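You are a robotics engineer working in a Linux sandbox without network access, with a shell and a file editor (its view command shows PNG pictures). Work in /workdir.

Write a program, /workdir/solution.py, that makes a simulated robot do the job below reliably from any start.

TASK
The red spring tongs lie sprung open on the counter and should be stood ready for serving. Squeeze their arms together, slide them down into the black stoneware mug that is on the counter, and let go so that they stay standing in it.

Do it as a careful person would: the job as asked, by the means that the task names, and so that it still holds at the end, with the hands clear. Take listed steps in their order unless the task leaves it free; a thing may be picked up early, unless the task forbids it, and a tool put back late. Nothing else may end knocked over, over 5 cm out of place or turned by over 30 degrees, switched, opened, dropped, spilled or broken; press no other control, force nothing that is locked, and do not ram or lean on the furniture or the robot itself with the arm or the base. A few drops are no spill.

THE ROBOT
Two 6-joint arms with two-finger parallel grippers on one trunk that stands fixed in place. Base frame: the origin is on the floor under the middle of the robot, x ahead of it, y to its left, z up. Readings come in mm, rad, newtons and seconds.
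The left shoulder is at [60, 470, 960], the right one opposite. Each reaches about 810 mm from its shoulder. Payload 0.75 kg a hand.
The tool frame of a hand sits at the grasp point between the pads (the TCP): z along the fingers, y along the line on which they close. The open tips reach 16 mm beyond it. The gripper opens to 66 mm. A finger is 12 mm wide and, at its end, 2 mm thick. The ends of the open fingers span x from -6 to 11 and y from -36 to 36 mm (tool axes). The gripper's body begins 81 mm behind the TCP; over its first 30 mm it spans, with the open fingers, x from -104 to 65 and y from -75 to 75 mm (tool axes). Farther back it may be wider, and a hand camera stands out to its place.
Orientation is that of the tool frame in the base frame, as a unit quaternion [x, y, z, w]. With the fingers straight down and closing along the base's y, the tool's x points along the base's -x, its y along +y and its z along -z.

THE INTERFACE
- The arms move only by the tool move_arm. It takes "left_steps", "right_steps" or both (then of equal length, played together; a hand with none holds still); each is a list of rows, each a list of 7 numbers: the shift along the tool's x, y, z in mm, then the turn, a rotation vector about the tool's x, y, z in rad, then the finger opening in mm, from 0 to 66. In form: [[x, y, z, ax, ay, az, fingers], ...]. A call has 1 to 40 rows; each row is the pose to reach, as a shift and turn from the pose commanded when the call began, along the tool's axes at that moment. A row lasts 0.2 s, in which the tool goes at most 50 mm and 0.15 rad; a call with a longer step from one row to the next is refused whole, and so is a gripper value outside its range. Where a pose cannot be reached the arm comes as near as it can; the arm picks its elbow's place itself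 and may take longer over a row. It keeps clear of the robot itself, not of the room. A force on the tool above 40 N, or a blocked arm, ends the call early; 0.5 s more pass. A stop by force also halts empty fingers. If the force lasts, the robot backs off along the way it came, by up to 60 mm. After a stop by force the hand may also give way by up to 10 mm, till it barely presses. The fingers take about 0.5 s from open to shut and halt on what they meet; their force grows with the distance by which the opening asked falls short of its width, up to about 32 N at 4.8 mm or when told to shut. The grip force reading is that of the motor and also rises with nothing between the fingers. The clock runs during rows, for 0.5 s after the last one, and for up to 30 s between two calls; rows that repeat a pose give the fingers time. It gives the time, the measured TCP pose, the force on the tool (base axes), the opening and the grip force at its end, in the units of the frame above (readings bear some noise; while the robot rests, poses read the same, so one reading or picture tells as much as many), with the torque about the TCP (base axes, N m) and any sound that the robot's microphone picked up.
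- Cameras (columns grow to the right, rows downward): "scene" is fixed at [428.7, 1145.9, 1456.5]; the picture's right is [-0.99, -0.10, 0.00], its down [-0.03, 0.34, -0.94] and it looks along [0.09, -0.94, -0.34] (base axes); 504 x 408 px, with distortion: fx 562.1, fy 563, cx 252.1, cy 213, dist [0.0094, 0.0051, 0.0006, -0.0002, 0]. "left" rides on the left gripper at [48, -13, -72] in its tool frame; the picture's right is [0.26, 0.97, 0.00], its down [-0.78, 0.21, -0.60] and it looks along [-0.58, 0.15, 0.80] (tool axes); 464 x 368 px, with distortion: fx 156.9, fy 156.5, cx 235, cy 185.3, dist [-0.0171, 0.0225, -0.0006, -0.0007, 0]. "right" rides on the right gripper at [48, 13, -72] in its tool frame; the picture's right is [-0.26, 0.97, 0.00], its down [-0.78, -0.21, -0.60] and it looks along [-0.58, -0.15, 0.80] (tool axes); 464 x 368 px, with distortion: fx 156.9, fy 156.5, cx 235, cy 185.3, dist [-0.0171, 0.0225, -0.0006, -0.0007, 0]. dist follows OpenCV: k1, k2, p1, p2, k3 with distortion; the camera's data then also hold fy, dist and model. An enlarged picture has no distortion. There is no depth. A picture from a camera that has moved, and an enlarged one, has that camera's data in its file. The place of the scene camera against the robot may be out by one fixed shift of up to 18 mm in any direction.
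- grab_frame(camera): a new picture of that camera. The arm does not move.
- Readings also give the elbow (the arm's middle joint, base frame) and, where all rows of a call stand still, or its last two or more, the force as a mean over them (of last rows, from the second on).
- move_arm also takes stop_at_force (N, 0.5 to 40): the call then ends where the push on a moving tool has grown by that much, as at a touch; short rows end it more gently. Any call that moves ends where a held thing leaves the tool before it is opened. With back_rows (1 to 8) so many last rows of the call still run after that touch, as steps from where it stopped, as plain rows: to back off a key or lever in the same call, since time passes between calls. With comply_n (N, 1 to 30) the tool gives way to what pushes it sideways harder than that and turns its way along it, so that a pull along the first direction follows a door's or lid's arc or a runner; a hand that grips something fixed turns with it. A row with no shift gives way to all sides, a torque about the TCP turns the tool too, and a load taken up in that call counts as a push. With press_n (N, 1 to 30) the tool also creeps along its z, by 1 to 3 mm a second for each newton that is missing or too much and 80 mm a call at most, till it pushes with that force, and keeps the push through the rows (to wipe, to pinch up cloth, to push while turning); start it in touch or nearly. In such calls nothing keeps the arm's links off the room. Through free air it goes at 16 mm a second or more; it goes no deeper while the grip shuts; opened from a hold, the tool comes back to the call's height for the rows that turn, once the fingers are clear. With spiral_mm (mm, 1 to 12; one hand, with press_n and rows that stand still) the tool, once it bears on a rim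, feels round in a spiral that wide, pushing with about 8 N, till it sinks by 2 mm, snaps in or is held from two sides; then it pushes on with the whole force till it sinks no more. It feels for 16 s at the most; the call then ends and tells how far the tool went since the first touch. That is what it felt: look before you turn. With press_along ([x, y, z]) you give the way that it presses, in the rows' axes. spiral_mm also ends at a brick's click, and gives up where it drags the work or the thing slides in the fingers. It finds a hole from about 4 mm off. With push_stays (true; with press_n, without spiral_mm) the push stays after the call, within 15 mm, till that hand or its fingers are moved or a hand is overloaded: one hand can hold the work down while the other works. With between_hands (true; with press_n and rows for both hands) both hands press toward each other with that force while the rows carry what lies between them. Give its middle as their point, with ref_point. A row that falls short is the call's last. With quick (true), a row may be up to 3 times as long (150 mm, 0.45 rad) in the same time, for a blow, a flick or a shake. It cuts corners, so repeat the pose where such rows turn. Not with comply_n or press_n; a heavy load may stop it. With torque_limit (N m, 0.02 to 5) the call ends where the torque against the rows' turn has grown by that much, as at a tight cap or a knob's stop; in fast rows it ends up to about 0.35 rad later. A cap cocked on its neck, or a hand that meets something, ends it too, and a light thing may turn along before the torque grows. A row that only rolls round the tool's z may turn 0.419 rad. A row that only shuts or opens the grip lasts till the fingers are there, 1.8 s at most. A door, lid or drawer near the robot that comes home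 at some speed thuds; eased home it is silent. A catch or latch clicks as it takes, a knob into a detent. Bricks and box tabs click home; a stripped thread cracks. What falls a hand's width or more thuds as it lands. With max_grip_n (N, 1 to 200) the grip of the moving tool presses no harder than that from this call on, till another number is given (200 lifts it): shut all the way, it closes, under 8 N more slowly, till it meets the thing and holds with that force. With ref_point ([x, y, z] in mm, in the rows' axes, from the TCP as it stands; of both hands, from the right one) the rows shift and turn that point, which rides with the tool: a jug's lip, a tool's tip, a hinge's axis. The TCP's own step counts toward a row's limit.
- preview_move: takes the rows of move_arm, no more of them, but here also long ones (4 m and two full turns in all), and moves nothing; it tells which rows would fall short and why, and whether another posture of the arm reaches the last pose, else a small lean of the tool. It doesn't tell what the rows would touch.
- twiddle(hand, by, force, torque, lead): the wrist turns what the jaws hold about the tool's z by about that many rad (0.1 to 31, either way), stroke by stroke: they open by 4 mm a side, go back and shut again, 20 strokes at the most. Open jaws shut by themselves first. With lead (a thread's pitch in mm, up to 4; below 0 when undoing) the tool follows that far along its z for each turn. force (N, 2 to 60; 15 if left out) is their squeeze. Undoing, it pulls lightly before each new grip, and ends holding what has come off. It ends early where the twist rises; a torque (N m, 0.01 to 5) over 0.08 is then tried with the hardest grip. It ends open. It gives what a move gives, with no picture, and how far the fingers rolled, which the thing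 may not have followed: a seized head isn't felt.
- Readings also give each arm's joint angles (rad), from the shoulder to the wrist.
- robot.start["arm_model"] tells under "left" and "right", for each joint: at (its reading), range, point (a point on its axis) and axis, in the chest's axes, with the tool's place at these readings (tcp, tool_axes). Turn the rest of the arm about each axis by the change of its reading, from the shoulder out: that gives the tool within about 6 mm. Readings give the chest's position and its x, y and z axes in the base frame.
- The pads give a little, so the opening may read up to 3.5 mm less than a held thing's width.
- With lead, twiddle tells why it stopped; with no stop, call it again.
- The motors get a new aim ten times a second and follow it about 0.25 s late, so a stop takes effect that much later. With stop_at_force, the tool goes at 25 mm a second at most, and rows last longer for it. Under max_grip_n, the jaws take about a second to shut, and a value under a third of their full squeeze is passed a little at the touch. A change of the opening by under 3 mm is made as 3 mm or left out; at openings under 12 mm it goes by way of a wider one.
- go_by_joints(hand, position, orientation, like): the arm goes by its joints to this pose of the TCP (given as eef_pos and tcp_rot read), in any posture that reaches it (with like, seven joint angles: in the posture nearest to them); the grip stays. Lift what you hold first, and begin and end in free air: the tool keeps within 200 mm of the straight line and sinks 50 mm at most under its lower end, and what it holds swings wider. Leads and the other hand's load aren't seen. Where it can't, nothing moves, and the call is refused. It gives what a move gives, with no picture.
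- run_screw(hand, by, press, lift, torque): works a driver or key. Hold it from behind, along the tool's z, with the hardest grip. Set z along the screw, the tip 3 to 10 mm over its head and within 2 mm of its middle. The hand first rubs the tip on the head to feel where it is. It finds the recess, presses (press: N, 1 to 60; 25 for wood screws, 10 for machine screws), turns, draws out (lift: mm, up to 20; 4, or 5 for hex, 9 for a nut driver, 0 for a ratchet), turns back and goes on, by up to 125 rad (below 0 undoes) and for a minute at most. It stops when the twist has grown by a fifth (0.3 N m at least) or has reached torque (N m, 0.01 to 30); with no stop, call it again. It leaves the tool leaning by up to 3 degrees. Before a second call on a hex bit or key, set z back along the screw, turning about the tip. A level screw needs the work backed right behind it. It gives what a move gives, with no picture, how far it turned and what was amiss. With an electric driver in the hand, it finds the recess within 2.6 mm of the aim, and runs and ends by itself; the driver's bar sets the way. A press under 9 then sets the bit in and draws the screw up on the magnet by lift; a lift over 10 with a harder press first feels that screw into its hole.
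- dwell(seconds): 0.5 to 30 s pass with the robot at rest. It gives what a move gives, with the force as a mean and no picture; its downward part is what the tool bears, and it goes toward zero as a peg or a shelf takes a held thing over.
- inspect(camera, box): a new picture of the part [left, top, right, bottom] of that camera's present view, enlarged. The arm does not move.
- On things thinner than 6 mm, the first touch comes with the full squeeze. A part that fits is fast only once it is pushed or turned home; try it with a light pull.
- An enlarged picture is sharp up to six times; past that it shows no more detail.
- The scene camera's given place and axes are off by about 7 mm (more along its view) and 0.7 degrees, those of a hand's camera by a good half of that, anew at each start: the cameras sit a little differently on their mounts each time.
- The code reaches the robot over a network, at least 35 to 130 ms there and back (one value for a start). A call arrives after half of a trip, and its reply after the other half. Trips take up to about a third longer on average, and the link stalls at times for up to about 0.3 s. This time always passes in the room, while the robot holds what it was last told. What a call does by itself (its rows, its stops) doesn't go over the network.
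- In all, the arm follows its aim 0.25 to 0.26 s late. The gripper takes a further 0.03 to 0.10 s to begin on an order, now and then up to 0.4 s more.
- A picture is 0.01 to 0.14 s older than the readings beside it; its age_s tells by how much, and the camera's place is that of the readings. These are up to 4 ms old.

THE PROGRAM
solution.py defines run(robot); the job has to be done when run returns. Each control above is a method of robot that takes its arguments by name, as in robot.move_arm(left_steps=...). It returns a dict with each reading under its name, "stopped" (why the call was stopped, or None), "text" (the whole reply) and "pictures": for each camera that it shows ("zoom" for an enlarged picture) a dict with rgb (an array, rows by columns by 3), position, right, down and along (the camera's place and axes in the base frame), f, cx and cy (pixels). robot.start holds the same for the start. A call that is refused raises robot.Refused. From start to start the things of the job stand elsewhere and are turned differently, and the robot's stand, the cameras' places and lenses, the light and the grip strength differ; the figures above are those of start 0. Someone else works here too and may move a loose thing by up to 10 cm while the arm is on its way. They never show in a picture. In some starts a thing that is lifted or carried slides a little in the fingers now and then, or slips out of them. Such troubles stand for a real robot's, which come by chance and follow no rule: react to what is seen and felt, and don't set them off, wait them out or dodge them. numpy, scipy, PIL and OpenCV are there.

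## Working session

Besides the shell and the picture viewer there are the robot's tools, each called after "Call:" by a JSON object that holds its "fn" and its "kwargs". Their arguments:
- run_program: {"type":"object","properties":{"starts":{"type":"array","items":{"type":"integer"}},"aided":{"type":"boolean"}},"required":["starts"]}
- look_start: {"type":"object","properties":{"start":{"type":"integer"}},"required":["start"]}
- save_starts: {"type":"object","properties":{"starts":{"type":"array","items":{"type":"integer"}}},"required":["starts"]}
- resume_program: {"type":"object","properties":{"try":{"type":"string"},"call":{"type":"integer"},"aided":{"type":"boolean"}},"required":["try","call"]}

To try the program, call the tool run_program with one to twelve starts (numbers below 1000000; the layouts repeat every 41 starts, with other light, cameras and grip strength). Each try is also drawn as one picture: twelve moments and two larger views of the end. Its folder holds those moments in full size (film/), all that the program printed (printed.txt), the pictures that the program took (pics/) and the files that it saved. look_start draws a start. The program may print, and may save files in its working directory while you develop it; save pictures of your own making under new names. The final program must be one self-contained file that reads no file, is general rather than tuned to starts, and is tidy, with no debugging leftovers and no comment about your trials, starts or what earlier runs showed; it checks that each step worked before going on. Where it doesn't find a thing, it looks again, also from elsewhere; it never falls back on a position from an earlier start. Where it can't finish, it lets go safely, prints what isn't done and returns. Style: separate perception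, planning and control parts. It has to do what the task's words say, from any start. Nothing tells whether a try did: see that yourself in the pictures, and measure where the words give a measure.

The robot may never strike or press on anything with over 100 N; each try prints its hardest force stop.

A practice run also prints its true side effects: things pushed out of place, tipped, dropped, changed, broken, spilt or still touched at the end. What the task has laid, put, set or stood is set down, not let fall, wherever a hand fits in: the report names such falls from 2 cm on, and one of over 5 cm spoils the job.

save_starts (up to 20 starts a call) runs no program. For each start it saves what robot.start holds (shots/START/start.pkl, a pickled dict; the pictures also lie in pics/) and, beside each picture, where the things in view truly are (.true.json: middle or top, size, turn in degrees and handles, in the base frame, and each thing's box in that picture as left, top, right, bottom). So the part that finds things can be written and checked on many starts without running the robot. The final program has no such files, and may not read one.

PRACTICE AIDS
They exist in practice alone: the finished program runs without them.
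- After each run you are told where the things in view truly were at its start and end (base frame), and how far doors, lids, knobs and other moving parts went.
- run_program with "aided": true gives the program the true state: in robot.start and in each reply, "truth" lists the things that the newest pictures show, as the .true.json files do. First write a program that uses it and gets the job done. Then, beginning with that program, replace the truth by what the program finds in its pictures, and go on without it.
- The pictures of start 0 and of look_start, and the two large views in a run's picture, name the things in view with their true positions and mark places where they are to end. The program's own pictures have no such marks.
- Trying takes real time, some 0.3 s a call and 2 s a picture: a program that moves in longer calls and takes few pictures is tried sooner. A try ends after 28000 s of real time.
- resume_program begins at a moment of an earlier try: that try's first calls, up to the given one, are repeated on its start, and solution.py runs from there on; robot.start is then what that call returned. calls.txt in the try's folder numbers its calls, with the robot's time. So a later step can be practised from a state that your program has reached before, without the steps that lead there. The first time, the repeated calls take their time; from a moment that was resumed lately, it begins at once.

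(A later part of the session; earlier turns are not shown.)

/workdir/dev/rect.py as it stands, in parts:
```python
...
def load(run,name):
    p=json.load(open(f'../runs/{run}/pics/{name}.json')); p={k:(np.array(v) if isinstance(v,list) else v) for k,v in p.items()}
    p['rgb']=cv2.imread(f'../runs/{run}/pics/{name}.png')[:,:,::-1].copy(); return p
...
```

View /workdir/m.png

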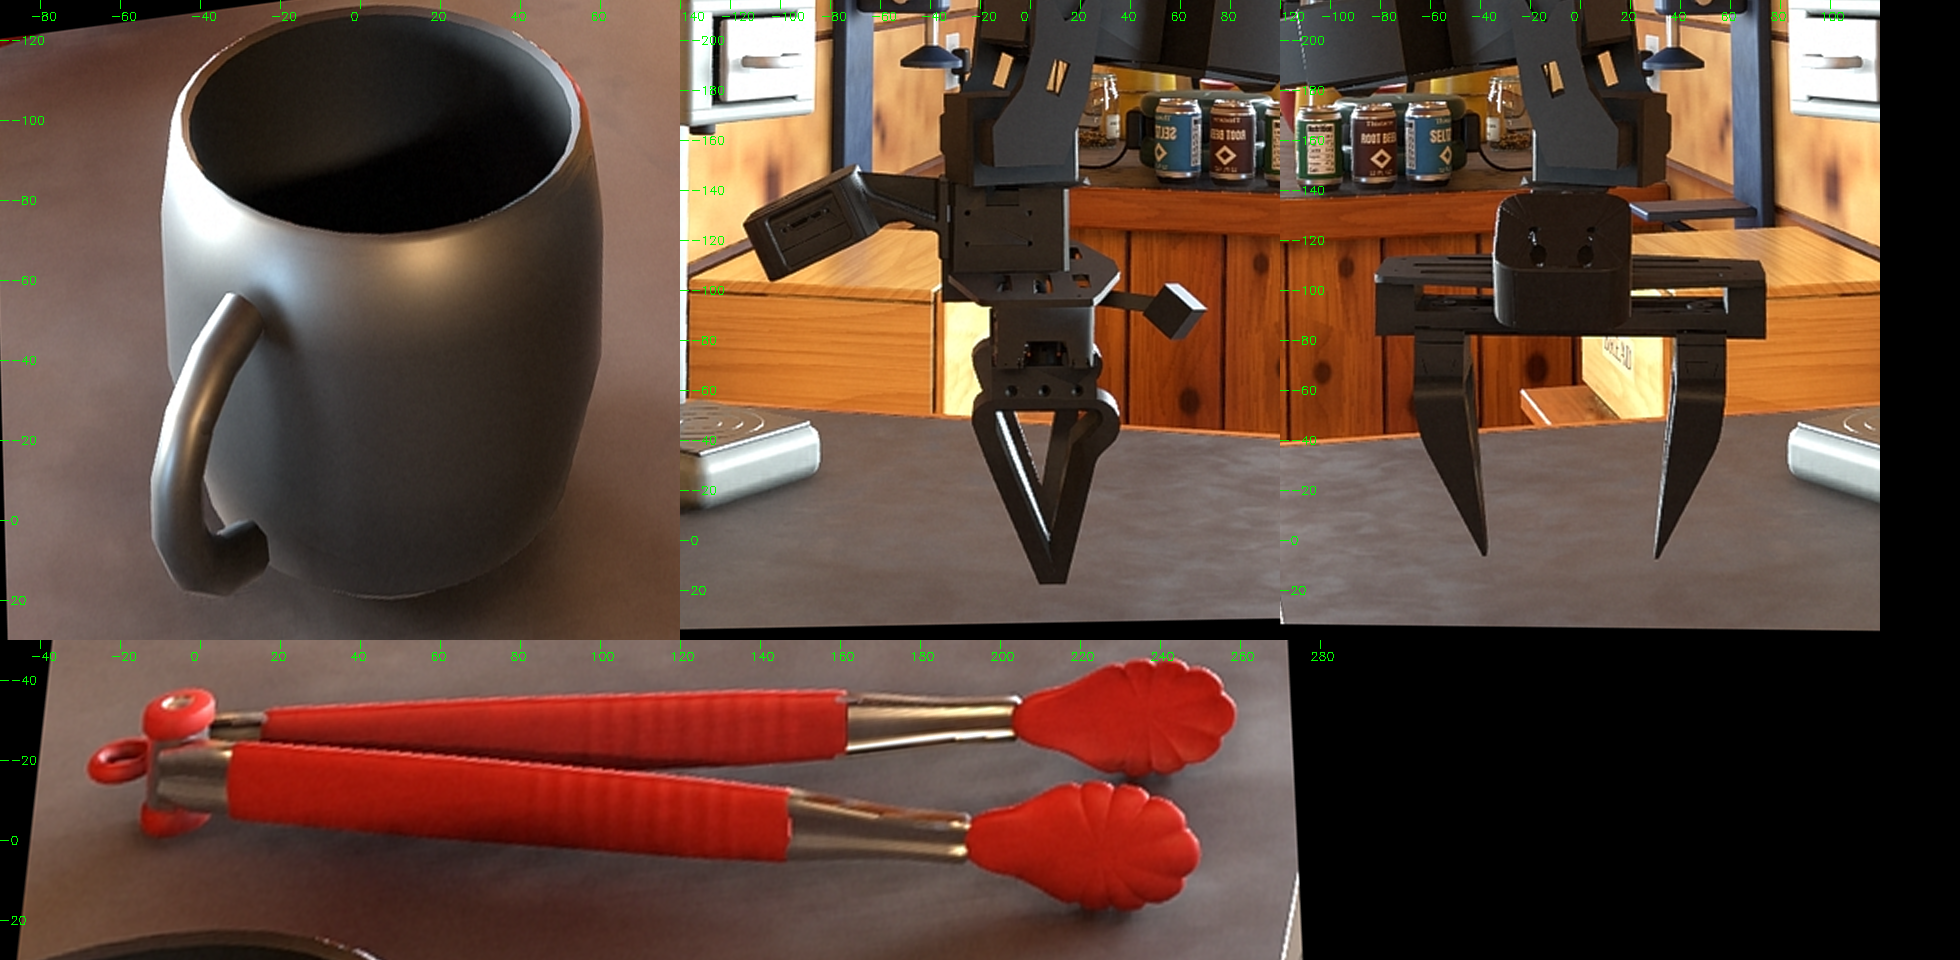

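```bash
mkdir -p /workdir/src && cd /workdir/src && cat > a_head.py <<'E'
"""Stand the red spring tongs, tips down, in the black mug.

A hand squeezes the tongs' arms together, turns them upright and lowers them into the mug while
the other hand's camera watches. Where no arm reaches both things, the first lays the tongs down
within reach of the second. Lengths are in mm, angles in rad, places in the base frame.
"""
import math
from dataclasses import dataclass, replace
from functools import cached_property

import cv2
import numpy as np
from scipy.spatial.transform import Rotation

# ======================================================================================
# Geometry and the shapes of things
# ======================================================================================

UP = np.array([0.0, 0.0, 1.0])
DEG = math.pi / 180
COUNTER_Z = 920.0
SEARCH_X, SEARCH_Y = (270.0, 860.0), (-480.0, 560.0)

# The tongs' frame sits in the pivot: x towards the tips, y the way the arms spread.
TONGS_LENGTH = 260.0
TONGS_HALF_HEIGHT = 15.0
ARM_ROOT, ARM_HALF_THICKNESS = 6.3, 2.0
SPREAD_OPEN, SPREAD_SHUT = 0.113, -0.012
SLEEVE = ((16.5, 9.5), (160.0, 8.8))
HEAD = ((203, 3), (206, 6), (214, 9), (224, 13.5), (235, 15), (247, 13), (256, 8), (260, 3))

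# The mug's frame sits in the middle of its foot; the profile lists (height, radius).
MUG_PROFILE = ((0, 30.0), (8, 38.0), (25, 46.0), (45, 50.5), (70, 50.0), (92, 46.5))
MUG_HEIGHT, MUG_RADIUS, MUG_MOUTH, MUG_FLOOR = 92.0, 50.5, 43.0, 4.0

# One finger as (x, y beyond the pad, z) corners in the tool frame.
FINGER = np.array([(x, y, z) for z, xs, ys in ((16, (-6, 9), (0, 3)), (-42, (-28, 28), (3, 29)),
                                               (-62, (-24, 24), (6, 30)))
                   for x in xs for y in ys], float)
HAND_CAMERA = np.array([48.0, 0.0, -72.0])


def unit(v):
    return v / np.maximum(np.linalg.norm(v, axis=-1, keepdims=True), 1e-9)


def turn(axis, angle):
    """Rotation matrices about x, y or z (axis 0, 1 or 2) for any array of angles."""
    angle = np.asarray(angle, float)
    i, j = (axis + 1) % 3, (axis + 2) % 3
    out = np.zeros(angle.shape + (3, 3))
    out[..., axis, axis] = 1
    out[..., i, i] = out[..., j, j] = np.cos(angle)
    out[..., j, i] = np.sin(angle)
    out[..., i, j] = -np.sin(angle)
    return out


def rotation(vector):
    return Rotation.from_rotvec(vector).as_matrix()


def rotation_vector(matrix):
    return Rotation.from_matrix(matrix).as_rotvec()


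def wrapped(angle):
    return (angle + math.pi) % (2 * math.pi) - math.pi


def grid(*ranges):
    """Every combination of the given values, as one flat array for each range."""
    return [g.ravel() for g in np.meshgrid(*ranges, indexing="ij")]


@dataclass(frozen=True)
class Pose:
    """A place and axes, or a whole array of them."""
    p: np.ndarray
    R: np.ndarray

    def __matmul__(self, other):
        return Pose(self.p + (self.R @ other.p[..., None])[..., 0], self.R @ other.R)

    def __getitem__(self, index):
        return Pose(self.p[index], self.R[index])

    def inverse(self):
        back = np.swapaxes(self.R, -1, -2)
        return Pose(-(back @ self.p[..., None])[..., 0], back)

    def place(self, points):
        """Points given in this frame, as (..., n, 3) in the outer frame."""
        return self.p[..., None, :] + np.asarray(points, float) @ np.swapaxes(self.R, -1, -2)

    def along(self, distance):
        return self.p + self.R[..., 0] * distance

    def shifted(self, shift):
        return Pose(self.p + shift, self.R)


def lying(x, y, heading):
    """Poses of tongs that lie on the counter with their middle at x, y."""
    axes = turn(2, heading)
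    middle = np.stack(np.broadcast_arrays(x, y, COUNTER_Z + TONGS_HALF_HEIGHT), -1)
    return Pose(middle - axes[..., 0] * TONGS_LENGTH / 2, axes)


def heading_of(pose):
    return math.atan2(pose.R[1, 0], pose.R[0, 0])


E
cat > b_see.py <<'E'
# ======================================================================================
# Perception
# ======================================================================================

class View:
    """A picture with its camera; `fingers` are point clouds of what is known to block it."""

    def __init__(self, picture, fingers=()):
        self.rgb = np.asarray(picture["rgb"], np.float32)
        self.height, self.width = self.rgb.shape[:2]
        self.eye = np.asarray(picture["position"], float)
        self.axes = np.array([picture["right"], picture["down"], picture["along"]], float).T
        self.focal = np.array([picture["f"], picture.get("fy", picture["f"])], float)
        self.centre = np.array([picture["cx"], picture["cy"]], float)
        self.lens = np.asarray(picture["dist"], float) if "dist" in picture else np.zeros(5)
        self.clear = np.ones((self.height, self.width), np.float32)
        for corners in fingers:
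            self._block(corners)

    def _block(self, corners):
        share = np.linspace(0, 1, 9)[:, None, None, None]
        cloud = (corners[:, None] * share + corners[None] * (1 - share)).reshape(-1, 3)
        pixels = self.project(cloud)
        pixels = pixels[np.abs(pixels).max(1) < 5000]
        if len(pixels) > 2:
            cv2.fillConvexPoly(self.clear, cv2.convexHull(pixels.astype(np.int32)), 0)

    def project(self, points):
        """Pixels of points; those far outside the lens's field land far outside the picture."""
        local = (points - self.eye) @ self.axes
        depth = np.maximum(local[..., 2], 1e-3)
        x, y = local[..., 0] / depth, local[..., 1] / depth
        k1, k2, p1, p2, k3 = self.lens
        outside = x * x + y * y > 6
        r2 = np.minimum(x * x + y * y, 3.6)
        radial = 1 + r2 * (k1 + r2 * (k2 + r2 * k3))
        bent = np.stack([x * radial + 2 * p1 * x * y + p2 * (r2 + 2 * x * x),
                         y * radial + 2 * p2 * x * y + p1 * (r2 + 2 * y * y)], -1)
        return np.where(outside[..., None], -1e4, bent * self.focal + self.centre)

    def rays(self, pixels):
        matrix = np.array([[self.focal[0], 0, self.centre[0]], [0, self.focal[1], self.centre[1]],
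                           [0, 0, 1]])
        flat = cv2.undistortPoints(np.asarray(pixels, float).reshape(-1, 1, 2), matrix, self.lens)
        return np.c_[flat[:, 0], np.ones(len(flat))] @ self.axes.T

    def pixels_per_mm(self, points):
        return self.focal[0] / np.maximum((points - self.eye) @ self.axes[:, 2], 20)

    def sample(self, image, pixels):
        """Bilinear values of an image at pixels, its border carried on outside."""
        u = np.clip(pixels[..., 0], 0, self.width - 1.001)
        v = np.clip(pixels[..., 1], 0, self.height - 1.001)
        i, j = v.astype(int), u.astype(int)
        a, b = v - i, u - j
        if image.ndim == 3:
            a, b = a[..., None], b[..., None]
        return ((image[i, j] * (1 - b) + image[i, j + 1] * b) * (1 - a)
                + (image[i + 1, j] * (1 - b) + image[i + 1, j + 1] * b) * a)

    def nearest(self, image, pixels):
        return image[np.clip(pixels[..., 1] + 0.5, 0, self.height - 1).astype(int),
                     np.clip(pixels[..., 0] + 0.5, 0, self.width - 1).astype(int)]

    def shows(self, pixels):
        inside = ((pixels > 1) & (pixels < (self.width - 2, self.height - 2))).all(-1)
        return inside & (self.nearest(self.clear, pixels) > 0)

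    @cached_property
    def redness(self):
        """Near 0.6 on the tongs' silicone in light or shade, near 0 on counter, steel and wood."""
        r, g, b = np.moveaxis(cv2.GaussianBlur(self.rgb, (0, 0), 0.6), -1, 0)
        return np.clip((r - g - 1.5 * np.maximum(g - b, 0)) / (r + 25), 0.05, 0.6)

    @cached_property
    def red(self):
        return (self.redness > 0.33).astype(np.uint8)

    @cached_property
    def distance_to_red(self):
        return cv2.distanceTransform(1 - self.red, cv2.DIST_L2, 3)

    @cached_property
    def tone(self):
        """Colours on a log scale, so that edges count alike in shade and in glare."""
        return np.log(cv2.GaussianBlur(self.rgb, (0, 0), 0.9) + 14)


@dataclass(frozen=True)
class Sighting:
    """A thing as one picture shows it; `match` is the share of its outline that was found."""
    pose: Pose
    match: float
    spread: float = 0.0


def best_apart(scores, features, count):
    """Indices of the highest scores whose features differ by at least 1 from those before."""
    scores, chosen = scores.copy(), []
    while len(chosen) < count and len(scores) and scores.max() > -np.inf:
        chosen.append(int(scores.argmax()))
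        scores[np.linalg.norm(features - features[chosen[-1]], axis=1) < 1] = -np.inf
    return chosen


def find_edges(view, response, pixels, normals, reach):
    """Offset and strength of the best edge within `reach` pixels along each normal."""
    steps = np.arange(-reach - 1, reach + 1.01, 0.5)
    strength = response(pixels[:, None] + steps[:, None] * normals[:, None])
    steps = steps[2:-2]
    middle, before, after = strength[:, 1:-1], strength[:, :-2], strength[:, 2:]
    peaks = np.where((middle >= before) & (middle > after), middle, 0)
    at = (np.sqrt(np.maximum(peaks, 0)) * np.exp(-0.5 * (steps / reach) ** 2)).argmax(1)
    at = np.arange(len(pixels)), at
    bend = np.minimum(before[at] + after[at] - 2 * middle[at], -1e-6)
    offset = steps[at[1]] + np.clip(0.25 * (before[at] - after[at]) / bend, -0.25, 0.25)
    return offset, peaks[at] * view.shows(pixels + offset[:, None] * normals)


def fit_outline(view, model, state, sigma, reaches):
    """Move a model until its outline lies on the picture's edges, held near 0 by `sigma`.

    Returns the state and the share of the outline in view that lies on an edge."""
    match = 0.0
    for reach in reaches:
        place, normals, response = model.outline(view, state)
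        pixels = view.project(place(state))
        shown = view.shows(pixels)
        if shown.sum() < 12:
            return state, 0.0
        offset, strength = find_edges(view, response, pixels, normals, reach)
        trust = np.minimum(strength, 1.0) * (strength > 0.3) * shown
        slope = np.stack([((view.project(place(state + nudge)) - pixels) * normals).sum(1) * 1e3
                          for nudge in np.diag(sigma) * 1e-3], 1)
        slope[~shown] = 0
        step = np.zeros(len(state))
        for _ in range(4):
            miss = (offset - slope @ step) / (0.4 * reach)
            weight = trust / (1 + miss ** 2) ** 2 / (0.6 * reach) ** 2
            step = np.linalg.solve((slope.T * weight) @ slope + np.eye(len(state)),
                                   (slope.T * weight) @ offset - state / sigma)
        state = state + step * sigma
        on_edge = (trust > 0) & (np.abs(offset - slope @ step) < 1.3)
        match = on_edge.sum() / max(shown.sum(), 0.5 * len(shown))
    return state, float(match)


def red_parts():
    """The tongs' red parts as convex clouds of (x, y, z, side), side being that of their arm."""
    parts = []
    for side in (-1, 1):
        for shape in (SLEEVE, HEAD):
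            parts.append([(x, side * ARM_ROOT + y, up * z, side) for x, z in shape
                          for up in (-1, 1) for y in (-ARM_HALF_THICKNESS, ARM_HALF_THICKNESS)])
    circle = [(math.cos(a), math.sin(a)) for a in np.arange(12) * 30 * DEG]
    for x, radius, heights in ((0, 8.5, (8, 14.5)), (0, 8.5, (-14.5, -8)), (-15, 7, (-2, 2))):
        parts.append([(x + radius * c, radius * s, z, 0) for c, s in circle for z in heights])
    return [np.array(part, float) for part in parts]


class TongsModel:
    """Tongs near a given pose; the state is shift, turn about the middle and change of spread."""
    PARTS = red_parts()

    def __init__(self, pose, spread):
        self.start, self.spread = pose, spread

    def pose(self, state):
        axes = rotation(state[3:6]) @ self.start.R
        return Pose(self.start.along(TONGS_LENGTH / 2) + state[:3]
                    - axes[:, 0] * TONGS_LENGTH / 2, axes)

    def place(self, points, state):
        local = points[:, :3].copy()
        local[:, 1] += points[:, 3] * points[:, 0] * (self.spread + state[6])
        return self.pose(state).place(local)

    def outline(self, view, state):
        parts = [part for whole in self.PARTS for part in self._in_front(view, whole, state)]
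        corners = [view.project(self.place(part, state)).astype(np.float32) for part in parts]
        points, normals, hulls, owners = [], [], [], []
        for number, (part, pixels) in enumerate(zip(parts, corners)):
            ring = cv2.convexHull(pixels, returnPoints=False)[:, 0]
            edges = pixels[np.roll(ring, -1)] - pixels[ring]
            outward = unit(np.c_[edges[:, 1], -edges[:, 0]])
            ends = np.r_[0, np.cumsum(np.linalg.norm(edges, axis=1))]
            marks = np.arange(1.5, ends[-1], max(3.0, ends[-1] / 60))
            edge = np.searchsorted(ends, marks) - 1
            share = ((marks - ends[edge]) / np.diff(ends)[edge])[:, None]
            points.append(part[ring[edge]] * (1 - share) + part[np.roll(ring, -1)[edge]] * share)
            normals.append(outward[edge])
            owners.append(np.full(len(edge), number))
            hulls.append((pixels[ring], outward))
        if not parts:
            return lambda s: np.zeros((0, 3)), None, None
        points, normals, owners = np.vstack(points), np.vstack(normals), np.concatenate(owners)
        beside = view.project(self.place(points, state)) + 1.5 * normals
        free = np.ones(len(points), bool)
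        for number, (ring, outward) in enumerate(hulls):
            inside = (((beside[:, None] - ring) * outward).sum(-1) < 0).all(1)
            free &= ~inside | (owners == number)

        def response(line):
            redness = view.sample(view.redness, line)
            return (redness[:, :-2] - redness[:, 2:]) / 0.1

        return lambda s: self.place(points[free], s), normals[free], response

    def _in_front(self, view, part, state):
        """The part, a sleeve being cut short where it leaves the lens's field."""
        seen = view.project(self.place(part, state))[:, 0] > -9e3
        if seen.all():
            return [part]
        if len(part) != 8:
            return []
        share = np.linspace(0, 1, 25)[:, None, None]
        slices = part[:4] * (1 - share) + part[4:] * share
        seen = view.project(self.place(slices.reshape(-1, 4), state))[:, 0] > -9e3
        slices = slices[seen.reshape(-1, 4).all(1)]
        return [np.vstack([slices[0], slices[-1]])] if len(slices) > 1 else []


def tongs_scores(view, poses, spread, slack):
    """For many poses at once: red along both arms (to within `slack` mm), and none beside them."""
    stations = np.array([0, 30, 55, 80, 105, 130, 150, 220, 248.0])
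    half = np.where(stations > 0, ARM_ROOT + stations * spread, 0)
    arms = poses.place([(x, side * y, 0) for side in (-1, 1) for x, y in zip(stations, half)])
    pixels = view.project(arms)
    shown = view.shows(pixels)
    gap = view.nearest(view.distance_to_red, pixels) / (1 + slack * view.pixels_per_mm(arms))
    hits = (np.exp(-gap ** 2) * shown).sum(1)

    spine = poses.place([(x, 0, 0) for x in stations])
    across = unit(np.cross(poses.R[:, None, :, 0], spine - view.eye))
    local = np.abs(across @ poses.R)
    width = (local[..., 1] * half + local[..., 2] * TONGS_HALF_HEIGHT + 6 + slack)[..., None]
    flanks = [view.nearest(view.red, view.project(spine + side * width * across))
              for side in (-1, 1)]
    beyond = poses.place([(-32 - slack, 0, 0), (181, half[-2], 0), (181, -half[-2], 0),
                          (270 + slack, half[-1], 0), (270 + slack, -half[-1], 0)])
    stray = 2.0 * np.maximum(*flanks).sum(1) + view.nearest(view.red, view.project(beyond)).sum(1)
    return (hits - stray) / np.maximum(shown.sum(1), 12)


def fit_tongs(view, poses, spread, sigma, slack, tries):
    """The best fit of the tongs' outline, begun from the most promising of many poses."""
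    if not len(poses.p):
        return Sighting(None, 0.0)
    scores = tongs_scores(view, poses, spread, slack)
    ends = view.project(poses.place([(40, 0, 0), (TONGS_LENGTH, 0, 0)])).reshape(-1, 4)
    scale = view.pixels_per_mm(poses.along(TONGS_LENGTH / 2))
    best = Sighting(None, 0.0)
    for i in best_apart(scores, ends / (4 * slack * scale[scores.argmax()]), tries):
        if scores[i] < 0.2:
            break
        wide = float(np.clip(2.5 * slack * scale[i], 4, 20))
        model = TongsModel(poses[i], spread)
        reaches = (wide, wide, wide, 0.6 * wide, 0.6 * wide, 3, 3, 2, 2)
        state, match = fit_outline(view, model, np.zeros(7), np.asarray(sigma, float), reaches)
        if match > best.match:
            best = Sighting(model.pose(state), match, spread + state[6])
        if best.match > 0.85:
            break
    return best


def find_lying_tongs(view):
    """Search the whole counter for the open tongs."""
    x, y, heading = grid(np.arange(*SEARCH_X, 8.0), np.arange(*SEARCH_Y, 8.0), [0.0])
    middles = np.c_[x, y, np.full(len(x), COUNTER_Z + TONGS_HALF_HEIGHT)]
    pixels = view.project(middles)
    near = view.nearest(view.distance_to_red, pixels) < 2 + 40 * view.pixels_per_mm(middles)
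    kept = np.flatnonzero(near & (view.project(middles)[:, 0] > -9e3))
    spot, heading = grid(kept, np.arange(0, 360, 5) * DEG)
    poses = lying(x[spot], y[spot], heading)
    probes = poses.place([(s, side * (ARM_ROOT + s * SPREAD_OPEN), 0)
                          for s in (45, 135, 235) for side in (-1, 1)])
    pixels = view.project(probes)
    hits = view.nearest(view.distance_to_red, pixels) < 1 + 7 * view.pixels_per_mm(probes)
    poses = poses[(hits & view.shows(pixels)).sum(1) >= 3]
    sigma = (40, 40, 20, 4 * DEG, 4 * DEG, 10 * DEG, 0.01)
    return fit_tongs(view, poses, SPREAD_OPEN, sigma, 6, 10)


def track_lying_tongs(view, guess, doubt):
    """Fit the open tongs within about `doubt` mm of a guess."""
    steps = np.linspace(-doubt, doubt, 11)
    x, y, z, swing = grid(steps, steps, steps[::2] * 0.6, np.arange(-10, 10.1, 2) * DEG)
    axes = turn(2, swing) @ guess.R
    middle = guess.along(TONGS_LENGTH / 2) + np.c_[x, y, z]
    poses = Pose(middle - axes[..., 0] * TONGS_LENGTH / 2, axes)
    sigma = (doubt, doubt, 0.6 * doubt, 3 * DEG, 3 * DEG, 6 * DEG, 0.006)
    return fit_tongs(view, poses, SPREAD_OPEN, sigma, doubt / 6, 4)


class MugModel:
    """The upright mug near a given place; the state is its shift and its lean."""
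    HEIGHTS = np.linspace(0, MUG_HEIGHT, 47)
    RADII = np.interp(HEIGHTS, *np.array(MUG_PROFILE).T)

    def __init__(self, place):
        self.start = place

    def pose(self, state):
        return Pose(self.start + state[:3], rotation([state[3], state[4], 0]))

    @classmethod
    def contour(cls, eyes, count):
        """Points and outward normals of the silhouette, then of the mouth, seen from `eyes`."""
        angles = (np.arange(count) + 0.5) * 2 * math.pi / count
        circle = np.c_[np.cos(angles), np.sin(angles), np.zeros(count)]
        sight = UP * MUG_HEIGHT / 2 - eyes
        ahead = unit(sight)
        side = unit(np.cross(ahead, UP))
        normals = (circle[:, :1] * side[:, None] + circle[:, 1:2] * np.cross(side, ahead)[:, None]
                   - (ahead * 55 / np.linalg.norm(sight, axis=1)[:, None])[:, None])
        level = np.linalg.norm(normals[..., :2], axis=-1, keepdims=True)
        support = level * cls.RADII + normals[..., 2:] * cls.HEIGHTS
        weight = np.exp((support - support.max(-1, keepdims=True)) / 0.25)
        weight /= weight.sum(-1, keepdims=True)
        body = np.concatenate([normals[..., :2] / level * (weight @ cls.RADII)[..., None],
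                               (weight @ cls.HEIGHTS)[..., None]], -1)
        mouth = np.broadcast_to(circle * MUG_MOUTH + UP * MUG_HEIGHT, body.shape)
        outward = np.cross(mouth - eyes[:, None], np.cross(UP, circle))
        outward *= np.sign((outward * circle).sum(-1, keepdims=True))
        return np.concatenate([body, mouth], 1), np.concatenate([normals, outward], 1)

    def outline(self, view, state, count=48):
        pose = self.pose(state)
        points, normals = self.contour(pose.inverse().place([view.eye]), count)
        normals = unit((normals[0] @ pose.R.T @ view.axes)[:, :2])

        def response(line):
            tone = view.sample(view.tone, line)
            rise = tone[:, 2:] - tone[:, :-2]
            either = np.sqrt((rise ** 2).mean(-1)) + np.abs(rise[..., 0] - rise[..., 2])
            return np.vstack([either[:count], rise[count:].mean(-1)]) / 0.06

        return lambda s: self.pose(s).place(points[0]), normals, response


def mouth_darkness(view, places):
    """How much darker the mouth of a mug at each place is than the counter round it."""
    angles = np.arange(10) * 36 * DEG
    circle = np.c_[np.cos(angles), np.sin(angles), np.zeros(10)]
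    grey = view.tone.mean(-1)
    mouth = view.nearest(grey, view.project(places[:, None] + circle * 24 + UP * MUG_HEIGHT))
    around = view.nearest(grey, view.project(places[:, None] + circle * 110))
    return np.median(around, 1) - np.median(mouth, 1)


def mug_scores(view, places):
    """For many places at once: edges along the mug's outline, and a dark mouth."""
    points, normals = MugModel.contour(view.eye - places, 16)
    pixels = view.project(places[:, None] + points)
    normals = unit((normals @ view.axes)[..., :2])
    size = np.median(view.pixels_per_mm(places)) * MUG_RADIUS
    soft = cv2.GaussianBlur(view.tone.mean(-1), (0, 0), max(0.8, size / 25))
    slope = view.nearest(np.dstack(np.gradient(soft)[::-1]) * max(1.2, size / 25), pixels)
    steep = np.linalg.norm(slope, axis=-1)
    facing = (slope * normals).sum(-1) / (steep + 1e-6)
    facing[:, 16:] = np.maximum(facing[:, 16:], 0)
    shown = view.shows(pixels)
    edges = (facing ** 4 * steep / (steep + 0.03) * shown).sum(1) / np.maximum(shown.sum(1), 24)
    return edges + 0.15 * np.clip(mouth_darkness(view, places), -1, 1)


def find_mug(view, guess=None, doubt=0.0):
    """Search the counter for the mug, all over or within `doubt` mm of a guess."""
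    step = 2 if guess is None else max(2, int(view.pixels_per_mm(guess) * 3))
    pixels = np.c_[tuple(grid(np.arange(0, view.width, step), np.arange(0, view.height, step)))]
    grey = view.tone.mean(-1)
    dark = grey < cv2.blur(grey, (40 * step + 1, 40 * step + 1)) - 0.1
    rays = view.rays(pixels[view.nearest(dark, pixels) & view.shows(pixels)])
    rays = rays[rays[:, 2] < -0.02]
    places = np.vstack([view.eye + rays * (COUNTER_Z + MUG_HEIGHT + off - view.eye[2]) / rays[:, 2:]
                        for off in (-24, -8, 8, 24)]) - UP * MUG_HEIGHT
    if guess is None:
        low, high = np.array([SEARCH_X, SEARCH_Y]).T
        places = places[((places[:, :2] > low) & (places[:, :2] < high)).all(1)]
    else:
        places = places[np.linalg.norm((places - guess)[:, :2], axis=1) < doubt]
    if len(places):
        places = places[mouth_darkness(view, places) > 0.2]
    best = Sighting(None, 0.0)
    if not len(places):
        return best
    for i in best_apart(mug_scores(view, places), places / 40, 8):
        wide = float(np.clip(8 * view.pixels_per_mm(places[i]), 3, 16))
        model = MugModel(places[i])
        state, match = fit_outline(view, model, np.zeros(5), np.array([40, 40, 25, 3 * DEG, 3 * DEG]),
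                                   (wide, wide, 0.6 * wide, 3, 2, 2))
        pose = model.pose(state)
        if match > best.match and mouth_darkness(view, pose.p[None])[0] > 0.2:
            best = Sighting(pose, match)
    return best


E
cd ../dev; cat > t_scene.py <<'E'
import sys,pickle,json,time
exec(open('../src/a_head.py').read()); exec(open('../src/b_see.py').read())
def truth_of(T):
    T={t['name']:t for t in T}; m=tg=None
    if 'fat mug' in T: m=np.array(T['fat mug']['top'])-[0,0,4]
    elif 'stoneware mug' in T:
        y=np.radians(T['stoneware mug']['yaw']); m=np.array(T['stoneware mug']['centre'])-17*np.array([np.cos(y),np.sin(y),0]); m[2]=920
    if 'tongs' in T and 'handles' in T['tongs']:
        t=T['tongs']; R=turn(2,np.radians(t['yaw'])); tg=Pose(np.array(t['handles'][0])-R[:,0]*93.5,R)
    return tg,m
def draw(v,tg=None,mg=None,k=1):
    im=cv2.resize(np.clip(v.rgb[:,:,::-1],0,255).astype(np.uint8),None,fx=k,fy=k,interpolation=cv2.INTER_CUBIC)
    c=cv2.resize(v.clear,None,fx=k,fy=k)>0.5; im[cv2.morphologyEx(c.astype(np.uint8),cv2.MORPH_GRADIENT,np.ones((2,2)))>0]=(255,128,0)
    def dots(P,col):
        for u in v.project(P):
            if abs(u).max()<3000: cv2.circle(im,(int((u[0]+.5)*k),int((u[1]+.5)*k)),0,col,-1)
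    if tg is not None and tg.pose is not None:
        pl,_,_=TongsModel(tg.pose,tg.spread).outline(v,np.zeros(7)); dots(pl(np.zeros(7)),(0,255,0))
    if mg is not None and mg.pose is not None:
        P,_=MugModel.contour(mg.pose.inverse().place([v.eye]),48); dots(mg.pose.place(P[0]),(0,255,255))
    return im
def sheet(ims,name,n=4,size=(504,408)):
    ims=[cv2.resize(i,size) if i.shape[:2]!=size[::-1] else i for i in ims]
    while len(ims)%n: ims.append(ims[0]*0)
    cv2.imwrite(name,np.vstack([np.hstack(ims[k:k+n]) for k in range(0,len(ims),n)]))
if __name__=='__main__':
    ims=[]
    for i in range(31):
        s=pickle.load(open(f'../shots/{i}/start.pkl','rb'))
        tg,m=truth_of(sum([json.load(open(f'../shots/{i}/pics/000_{c}.true.json'))['things'] for c in ('scene','left','right')],[]))
        v=View(s['pictures']['scene']); t0=time.time(); a=find_lying_tongs(v); t1=time.time(); b=find_mug(v); t2=time.time()
        ta='none' if a.pose is None else f"{a.match:.2f} {np.round(a.pose.along(130)-tg.along(130))} {wrapped(heading_of(a.pose)-heading_of(tg))/DEG:.0f} sp {a.spread:.3f}"
        tb='none' if b.pose is None else f"{b.match:.2f} {np.round(b.pose.p-m)} dark {mouth_darkness(v,b.pose.p[None])[0]:.2f}"
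        print(i,'tongs',ta,'| mug',tb,f'{t1-t0:.1f} {t2-t1:.1f}')
        ims.append(draw(v,a,b))
    for k in range(3): sheet(ims[k*12:k*12+12],f'../sheet{k}.png')
E
python3 t_scene.py
```

```text
0 tongs 0.90 [-10. -12.  12.] -1 sp 0.108 | mug 0.93 [-13. -15.  17.] dark 0.60 0.4 0.4
1 tongs 0.69 [-25.  66.  -9.] 3 sp 0.113 | mug 0.85 [ -4. -17.  22.] dark 1.55 0.4 0.2
2 tongs 0.96 [10. -4.  9.] -1 sp 0.116 | mug 0.86 [ 120. -373.  -23.] dark 0.73 0.6 0.2
3 tongs 0.71 [25. 12. -1.] 1 sp 0.116 | mug 0.75 [-37.  -4.  25.] dark 0.45 0.4 0.3
4 tongs 0.85 [-19.   3.  16.] -1 sp 0.110 | mug 0.73 [  41. -305.    4.] dark 0.72 0.3 0.3
5 tongs 0.79 [ 4. -2.  9.] 1 sp 0.111 | mug 0.65 [ 85. -74.  22.] dark 0.82 0.5 0.8
6 tongs 0.45 [-24.  51.  -4.] 1 sp 0.115 | mug 0.85 [  2. -13.  23.] dark 1.71 0.3 0.5
7 tongs 0.90 [-5. 29. 13.] 0 sp 0.114 | mug 0.75 [-7. 37. 10.] dark 0.42 0.2 0.3
8 tongs 0.65 [-32.  59.  -8.] -2 sp 0.109 | mug 0.82 [  9. -13.  43.] dark 1.56 0.3 0.5
9 tongs 0.85 [-8.  1. 16.] -3 sp 0.106 | mug 0.78 [-52.  -4.  23.] dark 0.64 0.6 0.2
10 tongs 0.70 [-8.  7.  3.] 1 sp 0.114 | mug 0.80 [-14. -32.  17.] dark 1.07 0.5 0.4
11 tongs 0.87 [-1. -9. 17.] -3 sp 0.115 | mug 0.82 [ 1.  3. 27.] dark 0.96 0.4 0.3
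12 tongs 0.78 [-16.  41.  -9.] 3 sp 0.115 | mug 0.82 [  5. -12.  19.] dark 1.44 0.5 0.5
13 tongs 0.68 [22. 23. -8.] -1 sp 0.111 | mug 0.79 [  5. -26.  18.] dark 1.04 0.3 0.3
14 tongs 0.83 [-3. -2. 19.] -2 sp 0.113 | mug 0.75 [-5. 13. 29.] dark 0.91 0.6 0.7
15 tongs 0.84 [-9. -9. 10.] -0 sp 0.108 | mug 0.73 [-31. -14.  18.] dark 0.84 0.4 0.2
16 tongs 0.94 [13. 30.  5.] 0 sp 0.109 | mug 0.86 [ -6. -17.  37.] dark 1.48 0.2 0.3
17 tongs 0.80 [-1.  4.  4.] -0 sp 0.107 | mug 0.81 [  3. -14.  14.] dark 1.41 0.3 0.5
18 tongs 0.71 [-18.  46. -14.] -0 sp 0.111 | mug 0.89 [10.  5. 14.] dark 1.83 0.4 0.4
19 tongs 0.71 [-9. 12. 18.] 1 sp 0.111 | mug 0.81 [ -96. -339.   26.] dark 0.45 0.6 0.2
20 tongs 0.80 [ 9.  9. 20.] 1 sp 0.113 | mug 0.78 [15. -5. 27.] dark 1.62 0.5 0.6
21 tongs 0.48 [ 24. -11.   8.] 2 sp 0.117 | mug 0.75 [-197. -363.    9.] dark 1.00 0.3 0.2
22 tongs 0.89 [ -6. -18.  16.] -0 sp 0.113 | mug 0.85 [ -7. -38.  18.] dark 1.06 0.4 0.3
23 tongs 0.91 [ -5. -16.  16.] -1 sp 0.111 | mug 0.86 [-17. -42.  37.] dark 1.03 0.3 0.4
24 tongs 0.86 [ 8. 19. -4.] -1 sp 0.113 | mug 0.84 [-12. -38.  30.] dark 1.23 0.2 0.3
25 tongs 0.91 [ 6. 28. 20.] -2 sp 0.113 | mug 0.75 [192. 505.  -9.] dark 0.52 0.4 0.4
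26 tongs 0.60 [-15.  51. -11.] -0 sp 0.110 | mug 0.90 [-6. 18.  3.] dark 1.47 0.7 0.3
27 tongs 0.53 [-38.  59.   2.] -15 sp 0.114 | mug 0.83 [-11.  13.   5.] dark 0.96 0.5 0.2
28 tongs 0.46 [-41.  73. -14.] 14 sp 0.113 | mug 0.80 [-10. -16.  28.] dark 0.94 0.4 0.3
29 tongs 0.71 [-1. 12.  0.] 2 sp 0.112 | mug 0.81 [  9. -15.  17.] dark 1.22 0.4 0.6
30 tongs 0.77 [-4. -4.  0.] 1 sp 0.109 | mug 0.73 [ -6. -14.   1.] dark 0.86 0.5 0.6
```

```bash
cd /workdir/dev; cat > t_prof.py <<'E'
from t_scene import *
from rect import load
ims=[]
for i in [6,10,12,17,18,20,28,16]:
    s=pickle.load(open(f'../shots/{i}/start.pkl','rb'))
    v=View(s['pictures']['scene']); b=find_mug(v); im=draw(v,None,b,4)
    u=(v.project(b.pose.p+[0,0,46])*4).astype(int); im=cv2.copyMakeBorder(im,300,300,300,300,0)
    ims.append(cv2.convertScaleAbs(im[u[1]:u[1]+600,u[0]:u[0]+600],alpha=1.6))
sheet(ims,'../m.png',4,(500,500))
E
python3 t_prof.py
```

```text
(no output)
```

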